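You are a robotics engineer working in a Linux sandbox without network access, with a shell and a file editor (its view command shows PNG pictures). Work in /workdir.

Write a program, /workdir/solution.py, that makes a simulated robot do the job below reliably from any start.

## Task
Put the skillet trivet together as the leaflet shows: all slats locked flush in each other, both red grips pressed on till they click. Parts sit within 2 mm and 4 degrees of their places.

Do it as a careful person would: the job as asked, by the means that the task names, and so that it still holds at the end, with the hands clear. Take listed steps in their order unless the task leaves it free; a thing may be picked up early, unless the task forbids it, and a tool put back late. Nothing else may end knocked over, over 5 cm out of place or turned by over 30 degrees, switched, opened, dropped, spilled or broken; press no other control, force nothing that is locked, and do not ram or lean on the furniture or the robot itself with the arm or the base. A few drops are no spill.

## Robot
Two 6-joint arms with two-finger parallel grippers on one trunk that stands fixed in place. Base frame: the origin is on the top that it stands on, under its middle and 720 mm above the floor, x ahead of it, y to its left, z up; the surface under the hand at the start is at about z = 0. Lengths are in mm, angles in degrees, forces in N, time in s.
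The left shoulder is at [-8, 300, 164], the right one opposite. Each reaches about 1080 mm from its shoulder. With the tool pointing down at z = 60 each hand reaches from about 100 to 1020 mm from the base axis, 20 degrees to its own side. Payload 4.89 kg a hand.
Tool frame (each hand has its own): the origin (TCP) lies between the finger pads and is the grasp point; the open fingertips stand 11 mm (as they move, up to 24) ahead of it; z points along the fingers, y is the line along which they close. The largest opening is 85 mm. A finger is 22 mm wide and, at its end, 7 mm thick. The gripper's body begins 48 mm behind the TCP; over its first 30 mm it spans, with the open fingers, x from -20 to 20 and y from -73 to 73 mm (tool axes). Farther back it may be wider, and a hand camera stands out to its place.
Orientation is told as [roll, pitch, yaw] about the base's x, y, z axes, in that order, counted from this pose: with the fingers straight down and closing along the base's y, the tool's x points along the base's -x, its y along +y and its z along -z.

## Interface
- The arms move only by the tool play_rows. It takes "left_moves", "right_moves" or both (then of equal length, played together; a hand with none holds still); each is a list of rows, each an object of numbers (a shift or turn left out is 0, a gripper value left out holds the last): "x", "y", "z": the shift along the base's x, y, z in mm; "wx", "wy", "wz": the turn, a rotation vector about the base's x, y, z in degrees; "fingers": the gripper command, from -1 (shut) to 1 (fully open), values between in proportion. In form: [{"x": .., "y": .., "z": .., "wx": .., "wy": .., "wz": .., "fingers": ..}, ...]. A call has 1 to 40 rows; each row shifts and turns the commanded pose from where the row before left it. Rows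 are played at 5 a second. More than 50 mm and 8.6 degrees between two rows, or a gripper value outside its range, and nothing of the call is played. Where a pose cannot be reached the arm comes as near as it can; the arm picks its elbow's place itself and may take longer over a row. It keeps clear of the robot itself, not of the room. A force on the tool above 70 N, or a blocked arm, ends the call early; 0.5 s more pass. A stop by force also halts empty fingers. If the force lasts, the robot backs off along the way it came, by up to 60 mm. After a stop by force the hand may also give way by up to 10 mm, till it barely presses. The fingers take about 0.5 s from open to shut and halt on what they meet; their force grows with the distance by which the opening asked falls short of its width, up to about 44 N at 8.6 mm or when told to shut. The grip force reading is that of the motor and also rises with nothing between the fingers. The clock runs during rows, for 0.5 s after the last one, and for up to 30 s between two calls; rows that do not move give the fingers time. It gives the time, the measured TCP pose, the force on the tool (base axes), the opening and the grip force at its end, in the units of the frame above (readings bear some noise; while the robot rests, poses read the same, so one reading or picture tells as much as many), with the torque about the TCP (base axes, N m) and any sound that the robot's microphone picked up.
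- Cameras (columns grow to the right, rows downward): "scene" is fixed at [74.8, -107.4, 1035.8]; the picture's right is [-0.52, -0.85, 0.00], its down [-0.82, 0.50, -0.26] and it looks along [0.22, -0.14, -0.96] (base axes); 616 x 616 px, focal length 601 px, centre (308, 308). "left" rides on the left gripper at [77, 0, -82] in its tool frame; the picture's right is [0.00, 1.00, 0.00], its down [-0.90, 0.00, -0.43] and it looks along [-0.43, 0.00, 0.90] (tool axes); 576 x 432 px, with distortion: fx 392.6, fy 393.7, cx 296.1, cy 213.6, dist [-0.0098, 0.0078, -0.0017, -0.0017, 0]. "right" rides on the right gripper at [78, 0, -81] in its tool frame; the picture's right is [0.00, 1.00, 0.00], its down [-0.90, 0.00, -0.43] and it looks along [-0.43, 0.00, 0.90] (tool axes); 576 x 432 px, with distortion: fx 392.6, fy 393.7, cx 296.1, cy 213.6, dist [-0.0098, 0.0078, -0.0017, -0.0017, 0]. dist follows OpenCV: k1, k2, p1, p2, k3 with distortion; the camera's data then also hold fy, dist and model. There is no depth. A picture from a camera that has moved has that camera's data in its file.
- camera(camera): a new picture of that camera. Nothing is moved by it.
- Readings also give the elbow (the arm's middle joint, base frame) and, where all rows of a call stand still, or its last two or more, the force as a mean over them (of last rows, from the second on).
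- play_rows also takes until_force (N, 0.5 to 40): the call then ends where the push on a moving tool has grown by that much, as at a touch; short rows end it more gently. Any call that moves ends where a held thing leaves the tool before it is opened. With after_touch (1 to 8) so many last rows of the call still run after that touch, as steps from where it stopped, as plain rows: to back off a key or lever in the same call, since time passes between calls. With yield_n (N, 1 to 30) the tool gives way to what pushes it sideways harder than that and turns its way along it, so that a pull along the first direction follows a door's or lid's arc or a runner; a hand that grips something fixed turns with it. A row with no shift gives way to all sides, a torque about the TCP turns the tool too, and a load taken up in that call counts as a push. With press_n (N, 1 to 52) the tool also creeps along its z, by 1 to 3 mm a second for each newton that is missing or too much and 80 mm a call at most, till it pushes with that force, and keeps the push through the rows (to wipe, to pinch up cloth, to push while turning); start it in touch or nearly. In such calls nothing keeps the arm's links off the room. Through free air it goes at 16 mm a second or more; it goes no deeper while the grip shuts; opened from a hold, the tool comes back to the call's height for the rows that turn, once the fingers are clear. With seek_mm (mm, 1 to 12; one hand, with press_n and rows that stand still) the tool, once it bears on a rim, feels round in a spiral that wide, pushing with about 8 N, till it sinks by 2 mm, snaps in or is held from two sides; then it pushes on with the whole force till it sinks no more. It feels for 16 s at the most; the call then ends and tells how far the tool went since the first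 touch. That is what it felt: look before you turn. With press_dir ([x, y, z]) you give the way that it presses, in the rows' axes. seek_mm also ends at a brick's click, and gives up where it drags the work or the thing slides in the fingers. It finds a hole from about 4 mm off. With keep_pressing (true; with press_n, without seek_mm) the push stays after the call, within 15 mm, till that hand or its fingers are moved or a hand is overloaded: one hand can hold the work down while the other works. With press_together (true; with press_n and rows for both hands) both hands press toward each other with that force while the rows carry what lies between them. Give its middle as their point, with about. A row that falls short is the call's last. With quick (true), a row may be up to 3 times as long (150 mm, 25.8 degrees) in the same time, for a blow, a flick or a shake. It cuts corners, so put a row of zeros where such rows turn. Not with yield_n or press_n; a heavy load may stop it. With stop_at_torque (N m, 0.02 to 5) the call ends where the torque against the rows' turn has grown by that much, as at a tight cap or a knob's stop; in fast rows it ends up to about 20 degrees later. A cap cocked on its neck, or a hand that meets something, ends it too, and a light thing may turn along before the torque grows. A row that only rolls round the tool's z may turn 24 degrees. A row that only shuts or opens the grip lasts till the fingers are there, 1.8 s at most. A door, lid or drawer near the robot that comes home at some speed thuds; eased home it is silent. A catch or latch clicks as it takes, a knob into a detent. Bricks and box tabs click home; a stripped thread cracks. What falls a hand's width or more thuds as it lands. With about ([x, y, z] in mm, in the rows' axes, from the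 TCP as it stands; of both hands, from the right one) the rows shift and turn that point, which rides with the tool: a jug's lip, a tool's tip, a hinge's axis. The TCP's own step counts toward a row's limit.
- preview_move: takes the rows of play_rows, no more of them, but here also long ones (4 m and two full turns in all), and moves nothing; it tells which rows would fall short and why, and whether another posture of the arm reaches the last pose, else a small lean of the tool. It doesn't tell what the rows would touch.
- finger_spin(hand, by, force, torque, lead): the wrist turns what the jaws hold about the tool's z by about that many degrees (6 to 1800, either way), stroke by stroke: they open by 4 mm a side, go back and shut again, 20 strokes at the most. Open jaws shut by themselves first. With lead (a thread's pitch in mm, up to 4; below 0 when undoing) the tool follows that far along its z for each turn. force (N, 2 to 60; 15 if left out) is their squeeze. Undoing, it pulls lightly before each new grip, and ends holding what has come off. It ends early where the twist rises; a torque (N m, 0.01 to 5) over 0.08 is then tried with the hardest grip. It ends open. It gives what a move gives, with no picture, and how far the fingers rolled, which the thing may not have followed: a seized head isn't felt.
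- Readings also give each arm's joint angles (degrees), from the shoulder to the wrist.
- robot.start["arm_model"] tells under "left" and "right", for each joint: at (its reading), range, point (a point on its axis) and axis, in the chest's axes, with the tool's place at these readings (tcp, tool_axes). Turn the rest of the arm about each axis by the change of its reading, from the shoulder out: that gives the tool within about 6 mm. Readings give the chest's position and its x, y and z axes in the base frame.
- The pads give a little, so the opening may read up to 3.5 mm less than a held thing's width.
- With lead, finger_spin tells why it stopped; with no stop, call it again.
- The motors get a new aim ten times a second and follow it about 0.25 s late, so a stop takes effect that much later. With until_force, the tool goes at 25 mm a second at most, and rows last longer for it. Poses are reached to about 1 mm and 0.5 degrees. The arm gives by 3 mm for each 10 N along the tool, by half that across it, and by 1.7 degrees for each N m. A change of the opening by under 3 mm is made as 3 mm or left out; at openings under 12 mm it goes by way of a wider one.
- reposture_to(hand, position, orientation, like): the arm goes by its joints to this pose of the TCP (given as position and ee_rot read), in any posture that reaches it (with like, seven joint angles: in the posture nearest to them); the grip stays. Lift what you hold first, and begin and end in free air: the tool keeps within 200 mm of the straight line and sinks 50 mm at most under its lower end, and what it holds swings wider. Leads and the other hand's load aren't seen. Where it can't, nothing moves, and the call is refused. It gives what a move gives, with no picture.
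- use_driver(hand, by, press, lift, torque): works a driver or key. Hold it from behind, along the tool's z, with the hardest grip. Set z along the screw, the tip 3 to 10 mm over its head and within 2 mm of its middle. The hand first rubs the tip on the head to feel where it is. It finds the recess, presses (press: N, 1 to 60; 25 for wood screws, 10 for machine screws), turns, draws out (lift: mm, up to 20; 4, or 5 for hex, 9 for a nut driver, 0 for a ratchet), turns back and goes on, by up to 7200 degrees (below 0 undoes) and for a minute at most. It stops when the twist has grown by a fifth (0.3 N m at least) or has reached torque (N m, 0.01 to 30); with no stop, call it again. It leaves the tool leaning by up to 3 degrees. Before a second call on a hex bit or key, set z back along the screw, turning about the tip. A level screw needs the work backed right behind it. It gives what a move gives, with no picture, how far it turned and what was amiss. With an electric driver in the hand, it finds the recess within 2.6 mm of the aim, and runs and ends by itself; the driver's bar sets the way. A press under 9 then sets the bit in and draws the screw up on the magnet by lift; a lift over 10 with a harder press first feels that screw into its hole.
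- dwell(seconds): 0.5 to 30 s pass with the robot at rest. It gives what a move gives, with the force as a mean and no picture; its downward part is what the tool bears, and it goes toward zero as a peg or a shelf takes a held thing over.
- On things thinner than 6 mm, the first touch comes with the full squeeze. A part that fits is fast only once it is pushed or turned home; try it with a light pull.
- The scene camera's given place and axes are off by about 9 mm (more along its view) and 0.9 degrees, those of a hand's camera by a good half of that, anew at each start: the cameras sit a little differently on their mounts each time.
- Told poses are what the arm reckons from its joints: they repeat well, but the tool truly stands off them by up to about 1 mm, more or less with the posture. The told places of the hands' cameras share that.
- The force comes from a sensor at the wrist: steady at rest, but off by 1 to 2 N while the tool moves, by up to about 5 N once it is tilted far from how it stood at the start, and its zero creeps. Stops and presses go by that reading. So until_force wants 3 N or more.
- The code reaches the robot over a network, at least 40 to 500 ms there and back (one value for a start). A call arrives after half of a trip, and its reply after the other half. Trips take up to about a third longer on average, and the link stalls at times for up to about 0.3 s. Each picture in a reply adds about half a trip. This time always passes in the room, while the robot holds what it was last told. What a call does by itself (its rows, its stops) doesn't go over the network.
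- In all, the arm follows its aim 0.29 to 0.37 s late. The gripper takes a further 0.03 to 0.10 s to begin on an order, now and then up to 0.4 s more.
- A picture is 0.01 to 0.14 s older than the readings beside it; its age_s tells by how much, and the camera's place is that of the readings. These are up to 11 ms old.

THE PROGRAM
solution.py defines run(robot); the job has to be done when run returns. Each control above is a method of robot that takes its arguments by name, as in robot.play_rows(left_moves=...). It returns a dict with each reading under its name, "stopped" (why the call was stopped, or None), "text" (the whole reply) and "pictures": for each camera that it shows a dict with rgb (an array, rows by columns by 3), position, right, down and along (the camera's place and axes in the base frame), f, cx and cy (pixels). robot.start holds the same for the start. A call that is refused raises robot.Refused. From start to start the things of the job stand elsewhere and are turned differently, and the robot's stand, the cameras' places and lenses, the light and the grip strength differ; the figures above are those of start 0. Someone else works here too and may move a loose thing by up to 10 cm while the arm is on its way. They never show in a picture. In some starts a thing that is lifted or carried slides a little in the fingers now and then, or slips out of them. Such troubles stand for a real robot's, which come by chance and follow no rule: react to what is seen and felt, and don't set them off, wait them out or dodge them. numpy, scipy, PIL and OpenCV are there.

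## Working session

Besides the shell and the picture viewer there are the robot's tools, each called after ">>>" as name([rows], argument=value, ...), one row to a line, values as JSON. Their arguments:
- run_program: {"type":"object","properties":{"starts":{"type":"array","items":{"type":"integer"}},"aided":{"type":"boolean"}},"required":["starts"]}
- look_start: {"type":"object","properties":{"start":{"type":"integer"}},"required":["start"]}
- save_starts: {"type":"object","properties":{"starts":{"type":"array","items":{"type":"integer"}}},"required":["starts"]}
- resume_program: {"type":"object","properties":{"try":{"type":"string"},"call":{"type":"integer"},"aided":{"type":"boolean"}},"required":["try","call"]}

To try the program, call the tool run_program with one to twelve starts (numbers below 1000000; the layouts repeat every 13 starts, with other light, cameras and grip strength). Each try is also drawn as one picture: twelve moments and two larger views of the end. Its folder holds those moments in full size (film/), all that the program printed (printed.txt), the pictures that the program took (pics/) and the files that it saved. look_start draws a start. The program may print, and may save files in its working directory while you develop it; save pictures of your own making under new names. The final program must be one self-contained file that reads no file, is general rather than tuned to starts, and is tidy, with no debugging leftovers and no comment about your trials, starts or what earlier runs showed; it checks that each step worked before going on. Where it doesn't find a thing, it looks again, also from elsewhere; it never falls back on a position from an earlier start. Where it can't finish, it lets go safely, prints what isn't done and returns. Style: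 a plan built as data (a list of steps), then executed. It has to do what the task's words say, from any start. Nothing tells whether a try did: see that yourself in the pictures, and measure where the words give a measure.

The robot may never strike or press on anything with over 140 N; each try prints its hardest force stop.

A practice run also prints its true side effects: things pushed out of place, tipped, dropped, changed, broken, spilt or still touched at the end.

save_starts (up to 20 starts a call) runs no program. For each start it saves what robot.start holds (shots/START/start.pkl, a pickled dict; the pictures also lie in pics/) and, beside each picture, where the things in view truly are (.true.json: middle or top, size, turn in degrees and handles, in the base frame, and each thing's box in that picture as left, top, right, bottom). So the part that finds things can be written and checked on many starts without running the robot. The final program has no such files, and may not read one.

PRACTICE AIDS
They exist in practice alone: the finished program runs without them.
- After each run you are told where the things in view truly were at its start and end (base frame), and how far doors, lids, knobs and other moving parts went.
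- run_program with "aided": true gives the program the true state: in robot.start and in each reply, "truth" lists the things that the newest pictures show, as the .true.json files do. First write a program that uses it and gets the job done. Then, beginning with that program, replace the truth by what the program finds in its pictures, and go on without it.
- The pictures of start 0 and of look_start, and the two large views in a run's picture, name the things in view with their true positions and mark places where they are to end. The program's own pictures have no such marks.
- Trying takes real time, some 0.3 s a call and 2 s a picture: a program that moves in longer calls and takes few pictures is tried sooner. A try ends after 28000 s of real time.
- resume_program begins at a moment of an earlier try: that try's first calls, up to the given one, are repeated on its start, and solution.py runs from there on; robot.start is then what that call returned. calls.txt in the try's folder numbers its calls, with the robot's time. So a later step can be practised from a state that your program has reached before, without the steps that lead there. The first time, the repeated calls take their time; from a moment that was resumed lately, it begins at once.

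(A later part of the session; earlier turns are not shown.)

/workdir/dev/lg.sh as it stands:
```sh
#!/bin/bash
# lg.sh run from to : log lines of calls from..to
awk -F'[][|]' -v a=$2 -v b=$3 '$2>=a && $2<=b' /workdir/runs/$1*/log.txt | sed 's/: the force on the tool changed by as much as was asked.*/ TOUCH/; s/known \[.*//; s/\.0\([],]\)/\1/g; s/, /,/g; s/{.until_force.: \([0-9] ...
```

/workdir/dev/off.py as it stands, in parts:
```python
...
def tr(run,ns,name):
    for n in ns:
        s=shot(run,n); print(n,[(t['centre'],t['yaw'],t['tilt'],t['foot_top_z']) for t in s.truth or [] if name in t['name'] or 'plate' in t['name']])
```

```bash
cd /workdir; cat > /tmp/l7.py <<'E'
exec(open('/workdir/dev/off.py').read())
tr('019_start22',[38,39,40,41,42,43,44],'long dark')
tr('019_start19',[30,31,32,33,34,35,36],'short pale')
E
OMP_NUM_THREADS=1 python3 /tmp/l7.py | cut -c1-260;  W=150 dev/lg.sh 019_start22 282 310 | grep " + \| - ";  W=150 dev/lg.sh 019_start19 200 230 | grep " + \| - "; grep -h "seek_mm" runs/019*/log.txt | wc -l; for r in 13 15 17 18 19 20 22 23 25; do grep -B2 "seek_mm" runs/019_start$r/log.txt | grep -v "^--" | sed 's/stopped.*//; s/{.*seek_mm.*}/SEEK/; s/{.until_force.: \([0-9]*\)}/uf\1/' | cut -c1-130; done | head -70
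```

```text
38 [([271.0, -359.0, 10.0], -90.0, 0, [0.0, 19.0]), ([147.0, -69.0, 11.0], -90.0, 0, [0.0, 22.0]), ([167.0, -641.0, 11.0], -87.0, 0, [0.0, 22.0]), ([110.0, -88.0, 11.0], 89.0, 0, [0.0, 22.0]), ([383.0, -658.0, 11.0], -93.0, 0, [0.0, 22.0])]
39 [([271.0, -359.0, 10.0], -90.0, 0, [0.0, 19.0]), ([147.0, -69.0, 11.0], -90.0, 0, [0.0, 22.0]), ([167.0, -641.0, 11.0], -87.0, 0, [0.0, 22.0]), ([110.0, -88.0, 11.0], 89.0, 0, [0.0, 22.0]), ([383.0, -658.0, 11.0], -93.0, 0, [0.0, 22.0])]
40 [([271.0, -359.0, 10.0], -90.0, 0, [0.0, 19.0]), ([188.0, -123.0, 11.0], -93.0, 0, [0.0, 22.0]), ([167.0, -641.0, 11.0], -87.0, 0, [0.0, 22.0]), ([110.0, -88.0, 11.0], 89.0, 0, [0.0, 22.0]), ([383.0, -658.0, 11.0], -93.0, 0, [0.0, 22.0])]
41 [([271.0, -359.0, 10.0], -90.0, 0, [0.0, 19.0]), ([188.0, -123.0, 11.0], -93.0, 0, [0.0, 22.0]), ([167.0, -641.0, 11.0], -87.0, 0, [0.0, 22.0]), ([110.0, -88.0, 11.0], 89.0, 0, [0.0, 22.0]), ([383.0, -658.0, 11.0], -93.0, 0, [0.0, 22.0])]
42 [([271.0, -359.0, 10.0], -90.0, 0, [0.0, 19.0]), ([188.0, -123.0, 11.0], -93.0, 0, [0.0, 22.0]), ([167.0, -641.0, 11.0], -87.0, 0, [0.0, 22.0]), ([110.0, -88.0, 11.0], 89.0, 0, [0.0, 22.0]), ([383.0, -658.0, 11.0], -93.0, 0, [0.0, 22.0])]
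43 [([271.0, -359.0, 10.0], -90.0, 0, [0.0, 19.0]), ([188.0, -123.0, 11.0], -93.0, 0, [0.0, 22.0]), ([167.0, -641.0, 11.0], -87.0, 0, [0.0, 22.0]), ([110.0, -88.0, 11.0], 89.0, 0, [0.0, 22.0]), ([383.0, -658.0, 11.0], -93.0, 0, [0.0, 22.0])]
44 [([271.0, -359.0, 10.0], -90.0, 0, [0.0, 19.0]), ([188.0, -123.0, 11.0], -93.0, 0, [0.0, 22.0]), ([167.0, -641.0, 11.0], -87.0, 0, [0.0, 22.0]), ([110.0, -88.0, 11.0], 89.0, 0, [0.0, 22.0]), ([383.0, -658.0, 11.0], -93.0, 0, [0.0, 22.0])]
30 [([317.0, -310.0, 10.0], -90.0, 0, [0.0, 19.0]), ([96.0, -200.0, 11.0], 111.0, 0, [0.0, 22.0]), ([162.0, -626.0, 11.0], -76.0, 0, [0.0, 22.0])]
31 [([317.0, -310.0, 10.0], -90.0, 0, [0.0, 19.0]), ([96.0, -200.0, 11.0], 111.0, 0, [0.0, 22.0])]
32 [([317.0, -310.0, 10.0], -90.0, 0, [0.0, 19.0]), ([12.0, -186.0, 11.0], 112.0, 0, [0.0, 22.0])]
33 [([317.0, -310.0, 10.0], -90.0, 0, [0.0, 19.0]), ([12.0, -186.0, 11.0], 112.0, 0, [0.0, 22.0])]
34 [([317.0, -310.0, 10.0], -90.0, 0, [0.0, 19.0]), ([12.0, -186.0, 11.0], 112.0, 0, [0.0, 22.0])]
35 [([317.0, -310.0, 10.0], -90.0, 0, [0.0, 19.0]), ([12.0, -186.0, 11.0], 112.0, 0, [0.0, 22.0])]
36 [([317.0, -310.0, 10.0], -90.0, 0, [0.0, 19.0]), ([12.0, -186.0, 11.0], 112.0, 0, [0.0, 22.0])]
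[302|511]    + lds(187.3,-122.2,11.0)@87.4 err[-0.7,0.8,0.4]
[309|521]    - lds(187.8,-123.1,11.0)@87.3 lost 1
[220|343]    + sps(13.1,-185.9,11.0)@-68.1 err[1.1,0.1,-0.1]
34
[358|560]   r 7 {'press_n': 6, 'press_dir': [0.0, 0.0, -1.0]} [320.7, -256.3, 59.1] [0.3, 0.3, -78.9] F [-1.6, 2.7, 5.9] gap 12.0 
[359|562]   r 2 uf12 [320.5, -256.5, 58.2] [0.2, 0.1, -78.9] F [-1.3, 0.4, -0.5] gap 12.0 
[360|564]   r 2 SEEK [321.1, -257.7, 46.1] [0.2, -0.1, -78.8] F [-1.1, -0.8, 0.5] gap 12.0 
[566|863] AIM 13 [453.3, -224.6, 41.1, -0.0, 10.0, 106.4] now [453.4, -224.5, 79.3, 0.1, 9.7, 106.4]
[567|866]   r 14 uf12 [452.8, -225.0, 50.8] [0.3, 9.9, 106.3] F [-0.6, -1.4, 0.2] gap 22.1 
[568|870]   r 2 SEEK [451.3, -224.9, 42.0] [0.4, 10.6, 105.8] F [-0.1, -1.0, 2.1] gap 22.1 
[396|633]   l 7 {'press_n': 6, 'press_dir': [0.0, 0.0, -1.0]} [295.0, -156.5, 57.6] [-0.3, 0.1, -3.1] F [-0.9, 0.1, 5.6] gap 11.9 
[397|634]   l 2 uf12 [294.9, -156.6, 57.5] [-0.3, 0.0, -3.1] F [-2.4, 2.5, 14.9] gap 11.9  
[398|645]   l 2 SEEK [296.3, -157.5, 53.6] [0.9, -0.1, -3.1] F [-0.6, 0.7, 1.1] gap 11.9 
[432|696]   r 7 {'press_n': 6, 'press_dir': [0.0, 0.0, -1.0]} [366.3, -126.9, 58.8] [-0.2, 0.1, 176.9] F [2.8, -1.3, 7.0] gap 11.9
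[433|697]   r 2 uf12 [366.3, -126.8, 58.8] [-0.1, 0.1, 176.9] F [1.0, -0.2, 0.8] gap 11.9 
[434|705]   r 2 SEEK [364.1, -127.1, 47.8] [-0.4, 0.4, 176.8] F [1.4, -0.5, -0.6] gap 11.9 
[655|1036]   r 7 {'press_n': 6, 'press_dir': [0.0, 0.0, -1.0]} [338.1, -22.3, 59.0] [0.1, 0.0, -3.1] F [2.6, -1.8, 6.9] gap 11.9  
[656|1037]   r 2 uf12 [338.2, -22.3, 59.1] [0.1, 0.0, -3.1] F [1.0, -0.9, 1.1] gap 11.9 
[657|1044]   r 2 SEEK [336.5, -23.8, 48.2] [0.6, 0.0, -3.0] F [0.9, 0.0, 0.4] gap 11.9 
[392|602]   r 7 {'press_n': 6, 'press_dir': [0.0, 0.0, -1.0]} [234.7, -9.1, 60.0] [-0.1, 0.1, -0.1] F [1.8, -1.3, 7.9] gap 12.0  
[393|604]   r 3 uf12 [234.1, -9.2, 58.7] [-0.1, 0.2, -0.1] F [0.1, 0.5, 0.3] gap 12.0 
[394|610]   r 2 SEEK [234.2, -10.2, 48.6] [0.8, 0.4, 0.2] F [0.3, 1.4, 0.8] gap 12.0 
[460|707]   r 7 {'press_n': 6, 'press_dir': [0.0, 0.0, -1.0]} [303.3, -76.3, 59.2] [-0.1, -0.1, -179.9] F [2.1, -1.1, 6.0] gap 12.
[461|708]   r 2 uf12 [302.3, -76.3, 58.4] [-0.1, -0.2, -179.9] F [0.6, -0.3, 1.0] gap 12.0 
[462|714]   r 2 SEEK [302.5, -78.1, 54.6] [-1.0, 0.1, 179.9] F [-0.2, 2.1, 1.2] gap 12.0 
[585|890]   r 7 {'press_n': 6, 'press_dir': [0.0, 0.0, -1.0]} [276.1, -145.2, 61.0] [-0.1, 19.8, 0.4] F [2.1, -0.9, 4.9] gap 12.0 
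[586|891]   r 2 uf12 [275.0, -144.9, 60.1] [0.0, 20.0, 0.4] F [0.6, 0.2, -1.0] gap 12.0 
[587|899]   r 2 SEEK [273.8, -146.0, 49.1] [0.7, 19.6, 0.0] F [-0.1, 1.0, -0.2] gap 12.0 
[264|409]   l 7 {'press_n': 6, 'press_dir': [0.0, 0.0, -1.0]} [376.3, -363.4, 58.0] [0.0, -0.1, 176.9] F [-1.5, 0.1, 4.0] gap 11.8
[265|410]   l 2 uf12 [376.7, -363.2, 57.2] [0.1, -0.2, 176.9] F [-1.7, 1.5, 11.5] gap 11.8  
[266|420]   l 2 SEEK [377.5, -363.7, 54.5] [-0.7, 0.8, 177.1] F [-1.3, -0.1, 1.3] gap 11.8 
[296|462]   l 7 {'press_n': 6, 'press_dir': [0.0, 0.0, -1.0]} [376.5, -329.2, 60.9] [0.1, 10.2, 177.0] F [0.5, 0.8, 6.2] gap 11.8 
[297|464]   l 3 uf12 [376.4, -329.2, 61.0] [0.2, 10.3, 177.0] F [-0.8, 0.7, 0.2] gap 11.8 
[298|469]   l 2 SEEK [374.4, -328.9, 50.0] [-0.1, 10.0, 177.0] F [0.0, -0.3, -0.4] gap 11.8 
[342|524]   r 7 {'press_n': 6, 'press_dir': [0.0, 0.0, -1.0]} [288.2, -293.2, 60.8] [0.0, 9.6, 0.1] F [2.2, 0.3, 8.5] gap 11.9  
[343|526]   r 3 uf12 [286.7, -293.4, 60.0] [-0.1, 9.7, 0.1] F [0.7, -0.2, 0.0] gap 11.9 
[344|534]   r 2 SEEK [286.0, -293.5, 49.5] [0.8, 9.3, 1.2] F [1.0, 1.5, 0.7] gap 11.9 
[372|572]   r 7 {'press_n': 6, 'press_dir': [0.0, 0.0, -1.0]} [288.6, -326.6, 60.4] [0.0, 9.8, 0.0] F [2.5, 0.6, 5.1] gap 11.9  
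[373|573]   r 2 uf12 [288.3, -326.3, 60.3] [-0.1, 9.9, 0.0] F [1.8, -0.7, 1.0] gap 11.9 
[374|576]   r 2 SEEK [286.6, -326.6, 49.5] [-0.2, 10.0, -0.3] F [0.4, 0.2, 1.9] gap 11.9 
[409|626]   r 7 {'press_n': 6, 'press_dir': [0.0, 0.0, -1.0]} [352.2, -360.4, 59.1] [0.0, 0.5, -179.9] F [0.5, -0.7, 6.1] gap 11.9
[410|627]   r 2 uf12 [352.2, -360.5, 59.1] [-0.1, 0.5, -179.9] F [-0.2, 0.6, 1.7] gap 11.9 
[411|634]   r 2 SEEK [350.0, -361.6, 47.9] [-0.5, 0.5, -180.0] F [0.9, 1.3, 0.2] gap 11.9 
[294|424]   r 7 {'press_n': 6, 'press_dir': [0.0, 0.0, -1.0]} [281.1, -62.9, 59.3] [0.4, -0.9, -1.2] F [1.0, 1.4, 5.9] gap 12.0  
[295|426]   r 3 uf12 [280.9, -62.8, 59.2] [0.4, -0.6, -1.2] F [-0.3, -0.2, 1.6] gap 12.0 
[296|434]   r 2 SEEK [278.8, -63.9, 47.5] [1.0, -1.0, -1.4] F [-0.2, -0.7, 0.7] gap 12.0 
[324|545]   l 7 {'press_n': 6, 'press_dir': [0.0, 0.0, -1.0]} [308.1, -309.4, 58.7] [0.1, 0.1, 179.6] F [2.9, 1.8, 5.7] gap 12.0  
[325|546]   l 2 uf12 [306.6, -309.1, 58.7] [0.0, 0.1, 179.6] F [0.3, 0.1, 1.0] gap 12.0 
[326|549]   l 2 SEEK [306.3, -309.1, 47.6] [-0.2, -0.1, 179.6] F [0.6, -0.2, 0.7] gap 12.0 
[360|604]   l 7 {'press_n': 6, 'press_dir': [0.0, 0.0, -1.0]} [308.1, -343.1, 58.9] [0.2, -0.2, 179.6] F [2.7, 1.3, 5.1] gap 12.0 
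[361|605]   l 2 uf12 [306.8, -342.8, 59.0] [0.1, -0.1, 179.5] F [1.0, 0.2, 0.5] gap 12.0 
[362|608]   l 2 SEEK [305.9, -342.8, 48.3] [0.1, -0.3, 179.6] F [0.3, -0.1, 0.5] gap 12.0 
[399|667]   r 7 {'press_n': 6, 'press_dir': [0.0, 0.0, -1.0]} [309.1, -376.2, 61.1] [0.0, -9.7, 179.3] F [1.9, 0.1, 6.0] gap 12.0 
[400|668]   r 3 uf12 [308.8, -376.1, 60.1] [0.0, -9.9, 179.3] F [0.1, -0.6, 0.8] gap 12.0 
[401|676]   r 2 SEEK [308.1, -376.9, 48.7] [-0.4, -9.8, 179.4] F [0.8, 0.7, 1.6] gap 12.0 
[464|767]   l 7 {'press_n': 6, 'press_dir': [0.0, 0.0, -1.0]} [273.8, -274.5, 58.8] [0.2, -0.1, 179.7] F [2.5, 1.3, 5.6] gap 12.0 
[465|768]   l 2 uf12 [272.4, -274.4, 58.0] [0.1, -0.3, 179.7] F [0.1, 0.4, 0.0] gap 12.0 
[466|775]   l 2 SEEK [271.2, -273.6, 47.3] [0.3, 0.4, 179.6] F [1.4, 0.1, 0.4] gap 12.0 
[344|632]   l 7 {'press_n': 6, 'press_dir': [0.0, 0.0, -1.0]} [374.9, -163.9, 59.3] [0.1, -0.1, 178.0] F [1.8, 1.3, 5.6] gap 12.0 
[345|634]   l 3 uf12 [373.3, -164.0, 58.5] [0.0, -0.2, 178.0] F [-0.1, 0.6, 0.0] gap 12.0 
[346|641]   l 2 SEEK [372.8, -163.2, 47.3] [0.4, 0.5, 178.5] F [0.4, 0.2, 0.0] gap 12.0 
[473|852]   l 7 {'press_n': 6, 'press_dir': [0.0, 0.0, -1.0]} [311.3, -60.1, 59.1] [0.1, -0.3, -2.0] F [0.9, 2.2, 6.3] gap 12.0  
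[474|853]   l 2 uf12 [310.8, -59.6, 58.0] [0.1, 0.0, -2.1] F [-0.6, 1.2, -0.2] gap 12.0 
[475|861]   l 2 SEEK [308.3, -60.5, 45.9] [0.7, -0.6, -2.0] F [-0.2, 1.7, 0.8] gap 12.0 
[458|699]   l 7 {'press_n': 6, 'press_dir': [0.0, 0.0, -1.0]} [361.0, -56.7, 59.4] [0.2, 0.2, -176.9] F [2.3, 0.3, 6.0] gap 12.1  
[459|701]   l 3 uf12 [359.8, -57.1, 58.8] [0.1, 0.0, -177.0] F [0.1, 0.1, -0.5] gap 12.1 
[460|708]   l 2 SEEK [358.5, -57.8, 48.1] [-0.8, 0.1, -177.1] F [-0.7, 0.9, 0.1] gap 12.1 
[666|1019]   l 7 {'press_n': 6, 'press_dir': [0.0, 0.0, -1.0]} [302.6, -161.7, 59.0] [-0.1, -0.1, 4.9] F [2.3, 0.0, 5.3] gap 12.1 
[667|1020]   l 2 uf12 [302.6, -161.7, 58.6] [0.0, 0.0, 4.9] F [-0.6, -0.1, -0.2] gap 12.1 
[668|1027]   l 2 SEEK [300.7, -161.9, 47.9] [0.2, -0.4, 4.9] F [-0.1, -0.1, -0.4] gap 12.1 
```

```bash
cd /workdir && wc -l dev/src/*.py && ls dev tries 2>/dev/null | head -100
```

```text
    64 dev/src/10_head.py
    89 dev/src/20_poses.py
   216 dev/src/30_shapes.py
    98 dev/src/40_body.py
   108 dev/src/50_view.py
   134 dev/src/60_fit.py
   171 dev/src/65_find.py
   100 dev/src/70_track.py
    89 dev/src/72_room.py
   148 dev/src/74_arm.py
   174 dev/src/76_planner.py
   159 dev/src/80_scene.py
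   196 dev/src/82_survey.py
    91 dev/src/84_strays.py
   301 dev/src/85_handling.py
   247 dev/src/88_handler.py
   156 dev/src/90_job.py
    43 dev/src/99_run.py
  2584 total
dev:
base.py
build.py
carve.sh
carve_test.py
crop.py
e1.py
e2.py
e3.py
e4.py
e5.py
ed.py
geo1.py
hm.py
inject.py
kin.py
layouts.py
lg.sh
log.py
mock.py
mocks.sh
mont.py
off.py
ortho_scene.py
reach.py
src
stray_test.py
why.py
x.npy
x_survey.py
```

```bash
cd /workdir && cat dev/src/10_head.py dev/src/20_poses.py dev/src/30_shapes.py dev/src/40_body.py
```

```text
"""Puts the skillet trivet together with the two arms, guided by the hand cameras.

Lengths are in mm and forces in N; poses are 4 x 4 matrices in the base frame.
"""
from collections import deque
from dataclasses import dataclass, field, replace
from functools import lru_cache, partial
from itertools import chain, islice, product

import cv2
import numpy as np
from scipy import ndimage
from scipy.sparse.csgraph import dijkstra
from scipy.spatial import ConvexHull
from scipy.spatial.distance import cdist
from scipy.spatial.transform import Rotation

# ---------------------------------------------------------------- the kit and the plan

PITCH = 34.0            # from one notch to the next
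NOTCH = 12.4            # width of a notch
CHAMFER = 0.6           # how far under its top a slat's eased cross edges seem to lie
PLATE_RADIUS = 130.0
PLATE_TOP = 8.0
TAB_END = 158.0         # from the plate's middle to the end of a tab
TAB_SIDE = 49.0
PEG_LINE = 143.0        # from the plate's middle to a pair of pegs
PEG_SIDE = 25.0
GRIP_ROUNDING = 4.0


@dataclass(frozen=True)
class Kind:
    name: str
    colour: str
    size: tuple


LONG_PALE = Kind("long pale slat", "pale", (212.0, 12.0, 22.0))
SHORT_PALE = Kind("short pale slat", "pale", (148.0, 12.0, 22.0))
LONG_DARK = Kind("long dark slat", "dark", (212.0, 12.0, 22.0))
SHORT_DARK = Kind("short dark slat", "dark", (148.0, 12.0, 22.0))
GRIP = Kind("red grip", "red", (80.0, 22.0, 20.0))
PLATE = Kind("plate", "grey", (2 * TAB_END, 2 * PLATE_RADIUS, PLATE_TOP))
SEAT = Kind("seat for the end of a pale slat", "grey", (16.0, 20.0, 10.0))
PEG = Kind("peg", "grey", (7.0, 7.0, 11.0))
PEG_PAIR = Kind("pair of pegs", "grey", (7.0, 2 * PEG_SIDE + 7.0, 11.0))
PART_KINDS = (LONG_PALE, SHORT_PALE, LONG_DARK, SHORT_DARK, GRIP)


@dataclass(frozen=True)
class Slot:
    """A part's place on the plate, whose x runs from tab to tab."""
    kind: Kind
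    x: float
    y: float
    yaw: float


INNER = [k * PITCH for k in (-1.5, -0.5, 0.5, 1.5)]
OUTER = [k * PITCH for k in (-2.5, 2.5)]
SLOTS = ([Slot(LONG_PALE, 0, y, 0) for y in INNER] + [Slot(SHORT_PALE, 0, y, 0) for y in OUTER]
         + [Slot(LONG_DARK, x, 0, 90) for x in INNER] + [Slot(SHORT_DARK, x, 0, 90) for x in OUTER]
         + [Slot(GRIP, x, 0, 90) for x in (-PEG_LINE, PEG_LINE)])
# ---------------------------------------------------------------- poses

UP = np.array([0.0, 0.0, 1.0])
FINGERS_DOWN = np.diag([-1.0, 1.0, -1.0, 1.0])


def shift(x=0.0, y=0.0, z=0.0):
    pose = np.eye(4)
    pose[:3, 3] = x, y, z
    return pose


def turn(axes, degrees):
    pose = np.eye(4)
    pose[:3, :3] = Rotation.from_euler(axes, degrees, degrees=True).as_matrix()
    return pose


def level_pose(x, y, z, yaw):
    return shift(x, y, z) @ turn("z", yaw)


def tool_poses(positions, angles):
    """Tool poses (n, 4, 4) for positions and [roll, pitch, yaw] as the robot tells them."""
    poses = np.tile(np.eye(4), (len(positions), 1, 1))
    poses[:, :3, :3], poses[:, :3, 3] = Rotation.from_euler("xyz", angles, degrees=True).as_matrix(), positions
    return poses @ FINGERS_DOWN


def tool_angles(poses):
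    return Rotation.from_matrix((poses @ FINGERS_DOWN)[..., :3, :3]).as_euler("xyz", degrees=True)


def twist_pose(twist):
    """The pose for a shift (mm) and a rotation vector (degrees)."""
    pose = shift(*twist[:3])
    pose[:3, :3] = Rotation.from_rotvec(twist[3:], degrees=True).as_matrix()
    return pose


def pose_twist(pose):
    return np.r_[pose[:3, 3], Rotation.from_matrix(pose[:3, :3]).as_rotvec(degrees=True)]


def inverse(pose):
    return np.linalg.inv(pose)


def place(pose, points):
    return points @ pose[:3, :3].T + pose[:3, 3]


def place_each(poses, points):
    """The points (m, 3) in each of the poses (n, 4, 4)."""
    return points @ poses[:, :3, :3].transpose(0, 2, 1) + poses[:, None, :3, 3]


def heading(pose):
    return np.degrees(np.arctan2(pose[1, 0], pose[0, 0]))


def wrapped(degrees, period=360.0):
    return (degrees + period / 2) % period - period / 2


def norm(vectors):
    return np.linalg.norm(vectors, axis=-1)


def unit(vectors):
    return vectors / (norm(vectors)[..., None] + 1e-9)


def dot(a, b):
    return (a * b).sum(-1)


def box_corners(low, high):
    return np.array(list(product(*zip(low, high))), float)


def box_distance(beyond):
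    """Signed distance from a box, given how far a point lies beyond its faces along each axis."""
    return norm(np.maximum(beyond, 0)) + np.minimum(beyond.max(-1), 0)


def slot_pose(slot):
    """Where a seated part's middle lies, counted from the plate's middle."""
    return level_pose(slot.x, slot.y, (PLATE_TOP + slot.kind.size[2]) / 2, slot.yaw)
# ---------------------------------------------------------------- what the things look like

UPRIGHT, ON_SIDE, UPSIDE_DOWN = 0, 90, 180      # a part's roll about its length
WARM, RIM, RED, TOOTH, CONTRAST = range(5)      # the picture channel that falls at an edge; the last may also rise


def half_size(kind, roll):
    length, width, height = kind.size
    return np.array([length, height, width] if roll == ON_SIDE else kind.size) / 2


@dataclass
class Edges:
    """Points on a thing's outline, each with its tangent and the way out of the thing."""
    points: np.ndarray
    tangents: np.ndarray
    outward: np.ndarray
    channel: np.ndarray
    weight: np.ndarray      # share of one independent reading
    end: np.ndarray         # -1 or 1 on the thing's two ends, else 0
    slack: np.ndarray       # mm by which shadows may blur the edge

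    @staticmethod
    def along(points, outward, channel, readings, end=0, slack=0.0):
        count = len(points)
        outward = np.broadcast_to(np.asarray(outward, float), (count, 3))
        return Edges(points, unit(np.gradient(points, axis=0)), outward, np.full(count, channel),
                     np.full(count, readings / count), np.full(count, end), np.full(count, slack))

    @staticmethod
    def line(start, stop, outward, *rest):
        count = max(4, int(norm(np.subtract(stop, start)) / 3.5))
        return Edges.along(np.linspace(start, stop, count), outward, *rest)

    @staticmethod
    def joined(pieces):
        return Edges(*(np.concatenate(column) for column in zip(*(vars(p).values() for p in pieces))))

    def only(self, keep):
        return Edges(*(column[keep] for column in vars(self).values()))

    def moved(self, pose):
        axes = pose[:3, :3].T
        return replace(self, points=place(pose, self.points), tangents=self.tangents @ axes, outward=self.outward @ axes)


def teeth(kind):
    """From where to where each tooth of a slat runs."""
    half = kind.size[0] / 2
    notches = [x for x in sorted(INNER + OUTER) if abs(x) < half]
    return list(zip([-half] + [x + NOTCH / 2 for x in notches], [x - NOTCH / 2 for x in notches] + [half]))


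def notches_up(kind, roll):
    return (kind.colour, roll) in (("pale", UPRIGHT), ("dark", UPSIDE_DOWN))


@lru_cache(None)
def slat_edges(kind, roll, facing=0):
    """The edges of the faces that a slat turns upward, and the foot of the end (-1 or 1) that faces the camera."""
    half, side, top = half_size(kind, roll)
    lines = [((facing * half, -3, CHAMFER - top), (facing * half, 3, CHAMFER - top), (facing, 0, 0), WARM, 1, facing, 0.5)
             ] if facing else []
    if roll == ON_SIDE:
        comb = -1 if kind.colour == "pale" else 1
        lines.append(((3 - half, -comb * side, top), (half - 3, -comb * side, top), (0, -comb, 0), WARM, 3))
        for a, b in teeth(kind):
            lines.append(((a + 3, comb * side, top), (b - 3, comb * side, top), (0, comb, 0), WARM, 0.5))
            for x, way in ((a, -1), (b, 1)):
                if abs(x) == half:
                    lines.append(((x, 3 - side, top), (x, side - 3, top), (way, 0, 0), WARM, 1, way))
                else:
                    lines.append(((x, comb * 3, top), (x, comb * 8, top), (way, 0, 0), WARM, 0.2))
            if b < half:
                lines.append(((b + 3, 0, top), (b + NOTCH - 3, 0, top), (0, comb, 0), WARM, 0.2))
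    else:
        for a, b in teeth(kind) if notches_up(kind, roll) else [(-half, half)]:
            for way in (-1, 1):
                lines.append(((a + 3, way * side, top), (b - 3, way * side, top), (0, way, 0), WARM,
                              3 * (b - a) / (2 * half)))
            for x, way in ((a, -1), (b, 1)):
                reading = (WARM, 1, way, 0.3) if abs(x) == half else (TOOTH, 0.1)
                lines.append(((x, -3, top - CHAMFER), (x, 3, top - CHAMFER), (way, 0, 0), *reading))
    return Edges.joined([Edges.line(*line) for line in lines])


def grip_edges(roll, eye):
    """The outline of the rounded grip as it is seen from eye, in the grip's own axes."""
    core = half_size(GRIP, roll) - GRIP_ROUNDING
    pieces = []
    for axis, first, second in ((0, 1, 2), (1, 0, 2), (2, 0, 1)):
        for a, b in product((-1, 1), repeat=2):
            middle = np.zeros(3)
            middle[[first, second]] = a * core[first], b * core[second]
            sight = eye - middle
            if (a * sight[first] > 0) == (b * sight[second] > 0):
                continue
            tangent = np.eye(3)[axis]
            outward = unit(np.cross(tangent, sight))
            outward *= np.sign(outward @ middle)
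            middle += GRIP_ROUNDING * outward
            reach = tangent * (core[axis] - 1)
            readings, end = (2.5, 0) if axis == 0 else (1.0 if axis == 1 else 0.2, a)
            slack = (0.6 if axis == 0 else 0.0) if axis != 2 and middle[2] > 0 else 3.0
            pieces.append(Edges.line(middle - reach, middle + reach, outward, RED, readings, end, slack))
    return Edges.joined(pieces)


@lru_cache(None)
def rim_edges():
    """The upper rim of the plate: two arcs and two slightly tapered tabs."""
    top, end = PLATE_TOP / 2 - 0.4, TAB_END - 0.5
    angles = np.radians(np.arange(25, 156, 1.5))
    radial = np.c_[np.cos(angles), np.sin(angles), 0 * angles]
    pieces = []
    for way in (-1, 1):
        pieces.append(Edges.along(way * PLATE_RADIUS * radial + top * UP, way * radial, RIM, 8))
        pieces.append(Edges.line((way * end, -34, top), (way * end, 34, top), (way, 0, 0), RIM, 2.5, way))
        for side in (-1, 1):
            pieces.append(Edges.line((way * 126, side * 48.2, top), (way * 147, side * 45.2, top),
                                     (way * 0.14, side, 0), RIM, 1, way))
    return Edges.joined(pieces)


def plate_outline(margin=0.0):
    """The plate's disc and its bar of tabs as two convex polygons."""
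    angles = np.radians(np.arange(0, 360, 10))
    disc = (PLATE_RADIUS + margin) * np.c_[np.cos(angles), np.sin(angles), 0 * angles]
    bar = np.array([TAB_END + margin, TAB_SIDE + margin, PLATE_TOP / 2])
    return disc, box_corners(-bar, bar)


@dataclass(eq=False)
class Thing:
    """A part or the plate; its pose has x along its length and z up."""
    kind: Kind
    pose: np.ndarray
    roll: int = UPRIGHT
    filled: list = field(default_factory=list)      # the plate's slots that hold a part

    @property
    def half(self):
        return half_size(self.kind, self.roll)

    @property
    def middle(self):
        return self.pose[:3, 3]

    def at(self, pose):
        return Thing(self.kind, pose, self.roll, self.filled)

    def seated(self, slot):
        return Thing(slot.kind, self.pose @ slot_pose(slot))

    def blocks(self):
        """The boxes that may hide something or be in the way."""
        return [self.seated(slot) for slot in self.filled] if self.kind == PLATE else [self]

    def solids(self):
        """All of the thing that a finger may meet."""
        if self.kind != PLATE:
            return [self]
        studs = [Slot(SEAT, way * (slot.kind.size[0] / 2 - 4), slot.y, 0)
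                 for slot in SLOTS if slot.kind.colour == "pale" for way in (-1, 1)]
        studs += [Slot(PEG, x * PEG_LINE, y * PEG_SIDE, 0) for x, y in product((-1, 1), repeat=2)]
        return [self] + [self.seated(slot) for slot in studs + self.filled]

    def corners(self, margin=0.0):
        return place(self.pose, box_corners(-self.half - margin, self.half + margin))

    def top(self):
        """Points spread over the thing's upper face, well inside its outline."""
        if self.kind == PLATE:
            return place(self.pose, np.concatenate([share * plate_outline()[0] for share in (0.55, 0.9)]))
        along = np.linspace(4 - self.half[0], self.half[0] - 4, 21)
        return place(self.pose, np.c_[along, 0 * along, 0 * along + self.half[2]])

    def rim(self):
        """Points round the plate."""
        return place(self.pose, rim_edges().points[::6])

    def overlaps(self, other):
        return np.mean(self.distance(other.top()) < 3) > 0.25

    def distance(self, points):
        """Signed distance of points from a part's box, or from the plate's disc and tabs."""
        own = np.abs(place(inverse(self.pose), points))
        if self.kind != PLATE:
            return box_distance(own - self.half)
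        disc = np.stack([norm(own[..., :2]) - PLATE_RADIUS, own[..., 2] - self.half[2]], -1)
        return np.minimum(box_distance(disc), box_distance(own - (TAB_END, TAB_SIDE, self.half[2])))

    def hides(self, eye, points):
        """Which of the points lie behind the thing's box, seen from eye."""
        into = inverse(self.pose)
        start, ray = place(into, points), place(into, eye) - place(into, points)
        ray = np.where(np.abs(ray) < 1e-6, 1e-6, ray)
        a, b = (-self.half - start) / ray, (self.half - start) / ray
        return np.maximum(np.minimum(a, b).max(-1), 0) < np.minimum(np.maximum(a, b).min(-1), 1)

    def edges(self, eye):
        """The edges that a camera at eye can measure, in the base frame."""
        own_eye = place(inverse(self.pose), eye)
        if self.kind == GRIP:
            return grip_edges(self.roll, own_eye).moved(self.pose)
        if self.kind != PLATE:
            facing = int(np.sign(own_eye[0])) if abs(own_eye[0]) > self.half[0] + 0.08 * own_eye[2] else 0
            edges = slat_edges(self.kind, self.roll, facing).moved(self.pose)
            among_pale = self.kind.colour == "dark" and self.middle[2] > self.half[2] + PLATE_TOP / 2
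            return replace(edges, channel=np.full_like(edges.channel, CONTRAST)) if among_pale else edges
        rim = rim_edges()
        wall_shows = dot(unit(own_eye - rim.points), rim.outward) > 0
        rim = replace(rim, points=rim.points - np.outer(wall_shows, PLATE_TOP * UP), slack=1.5 * wall_shows)
        slats = [slat_edges(slot.kind, UPRIGHT).moved(slot_pose(slot))
                 for slot in self.filled if slot.kind.colour == "pale"]
        return Edges.joined([rim] + slats).moved(self.pose)
# ---------------------------------------------------------------- the robot's own shape

UPPER_ARM, FOREARM, WRIST_OFFSET, WRIST_LINK, TOOL_LENGTH = 425.0, 392.0, 134.0, 100.0, 242.0
JOINT_LOW = np.array([-165.0, -90.0, 14.0, -62.0, 20.0, -170.0])
JOINT_HIGH = np.array([165.0, 108.0, 158.0, 268.0, 160.0, 170.0])
FULLY_OPEN = 85.0
BASE_LINKS = ("foot", "column")
TRUNK_LINKS = ("column", "shoulder", "upper")
WRIST_LINKS = ("wrist 1", "wrist 2", "wrist 3")
OUTER_LINKS = ("elbow", "forearm") + WRIST_LINKS
MOVING_LINKS = ("shoulder", "upper") + OUTER_LINKS


def finger_reach(gap):
    """How far the fingertips stand ahead of the TCP."""
    return np.sqrt(57.5 ** 2 - (gap / 2 - 5.6) ** 2) - 33.3


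def finger_boxes(gap):
    """Corners of the boxes that hold the fingers and their links, in the tool frame."""
    tip, inner = finger_reach(gap), gap / 2
    pad = box_corners((-11, inner, tip - 40), (11, inner + 8, tip))
    joint = box_corners((-10, inner + 2, tip - 56), (10, inner + 14, tip - 42))
    back = np.r_[joint, box_corners((-8, inner + 6, tip - 14), (8, inner + 13, tip - 12))]
    links = np.r_[joint, box_corners((-10, inner + 14, tip - 58), (10, inner + 32, tip - 45)),
                  box_corners((-16, 0, -90), (16, 64, -76))]
    return [box * (1, way, 1) for box in (pad, back, links) for way in (-1, 1)]


@lru_cache(64)
def hand_spheres(gap):
    """Rows of (x, y, z, radius) in the tool frame that fill the fingers, the gripper and its camera."""
    tip, inner = finger_reach(gap), gap / 2
    finger = [(x, inner + 3.6, tip - z, 3.6) for x in (-7.5, 7.5) for z in (3.6, 14)]
    finger += [(0, inner + 7, tip - 26, 11), (0, inner + 17, tip - 47, 18), (0, 50, -76, 21), (0, 24, -70, 26)]
    body = [(0, 0, -105, 42), (0, 0, -145, 42), (80, 0, -95, 32), (50, 0, -125, 30)]
    return np.array([(x, way * y, z, r) for x, y, z, r in finger for way in (-1, 1)] + body)


def segment_distance(points, start, stop):
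    """Distances of points (n, m, 3) from one segment (n, 3) for each n."""
    along = (stop - start)[:, None]
    offset = points - start[:, None]
    return norm(offset - np.clip(dot(offset, along) / dot(along, along), 0, 1)[..., None] * along)


class Linkage:
    """The joint angles and the links of one arm for a batch of tool poses."""

    def __init__(self, shoulder, tools):
        mirror = np.array([1.0, -np.sign(shoulder[1]), 1.0])
        shoulder = shoulder * mirror
        across, ahead = tools[:, :3, 0] * mirror, tools[:, :3, 2] * mirror
        wrist = tools[:, :3, 3] * mirror - TOOL_LENGTH * ahead
        reach = wrist - shoulder
        radius = norm(reach[:, :2])
        swing = np.arctan2(reach[:, 1], reach[:, 0]) - np.arcsin(WRIST_OFFSET / np.maximum(radius, WRIST_OFFSET))
        out = np.c_[np.cos(swing), np.sin(swing), 0 * swing]
        side = np.cross(UP, out)
        link = unit(np.cross(ahead, side))
        r, z = dot(reach - WRIST_LINK * link, out), (reach - WRIST_LINK * link)[:, 2]
        cosine = np.clip((r * r + z * z - UPPER_ARM ** 2 - FOREARM ** 2) / (2 * UPPER_ARM * FOREARM), -1, 1)
        bend = np.arccos(cosine)
        lean = np.arctan2(r, z) - np.arctan2(FOREARM * np.sin(bend), UPPER_ARM + FOREARM * cosine)
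        pitch = np.degrees(lean + bend - np.arctan2(dot(link, out), link[:, 2])) + 90
        spin = np.arctan2(dot(across, np.cross(link, ahead)), -dot(across, link))
        self.angles = np.c_[wrapped(np.degrees(swing)), np.degrees(lean), np.degrees(bend), wrapped(pitch - 103) + 103,
                            np.degrees(np.arccos(np.clip(dot(ahead, side), -1, 1))), np.degrees(spin)]
        self.slack = np.minimum(np.minimum(self.angles - JOINT_LOW, JOINT_HIGH - self.angles).min(1),
                                radius - WRIST_OFFSET - 25)

        axis = np.broadcast_to(shoulder, wrist.shape)
        upper = out * np.sin(lean)[:, None] + UP * np.cos(lean)[:, None]
        root, elbow = axis + 138 * side, axis + 7 * side + UPPER_ARM * upper
        middle = wrist - WRIST_LINK * link
        first = middle - 127 * side
        capsules = {"foot": (axis - 164 * UP, axis - 120 * UP, 76), "column": (axis - 100 * UP, axis + 20 * UP, 60),
                    "shoulder": (root - 100 * side, root + 20 * side, 60), "upper": (root, root + 400 * upper, 52),
                    "elbow": (elbow - 10 * side, elbow + 140 * side, 60), "forearm": (elbow, first, 42),
                    "wrist 1": (first - 20 * side, first + 120 * side, 42),
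                    "wrist 2": (middle - 10 * link, middle + 110 * link, 42),
                    "wrist 3": (wrist - 20 * ahead, wrist + 60 * ahead, 42)}
        self.capsules = {name: (a * mirror, b * mirror, r) for name, (a, b, r) in capsules.items()}

    def spheres(self, names=None):
        """Centres (n, m, 3) and radii (m) that fill the named links."""
        centres, radii = [], []
        for name in names or self.capsules:
            start, stop, radius = self.capsules[name]
            count = 2 + int(norm(stop[0] - start[0]) / 60)
            centres.append(np.linspace(start, stop, count, axis=1))
            radii += [radius] * count
        return np.concatenate(centres, 1), np.array(radii, float)

    def clearance(self, centres, radii, names=None):
        """The least gap between spheres (n, m, 3) and the named links."""
        return np.min([(segment_distance(centres, start, stop) - radii - radius).min(1)
                       for start, stop, radius in map(self.capsules.get, names or self.capsules)], axis=0)
```

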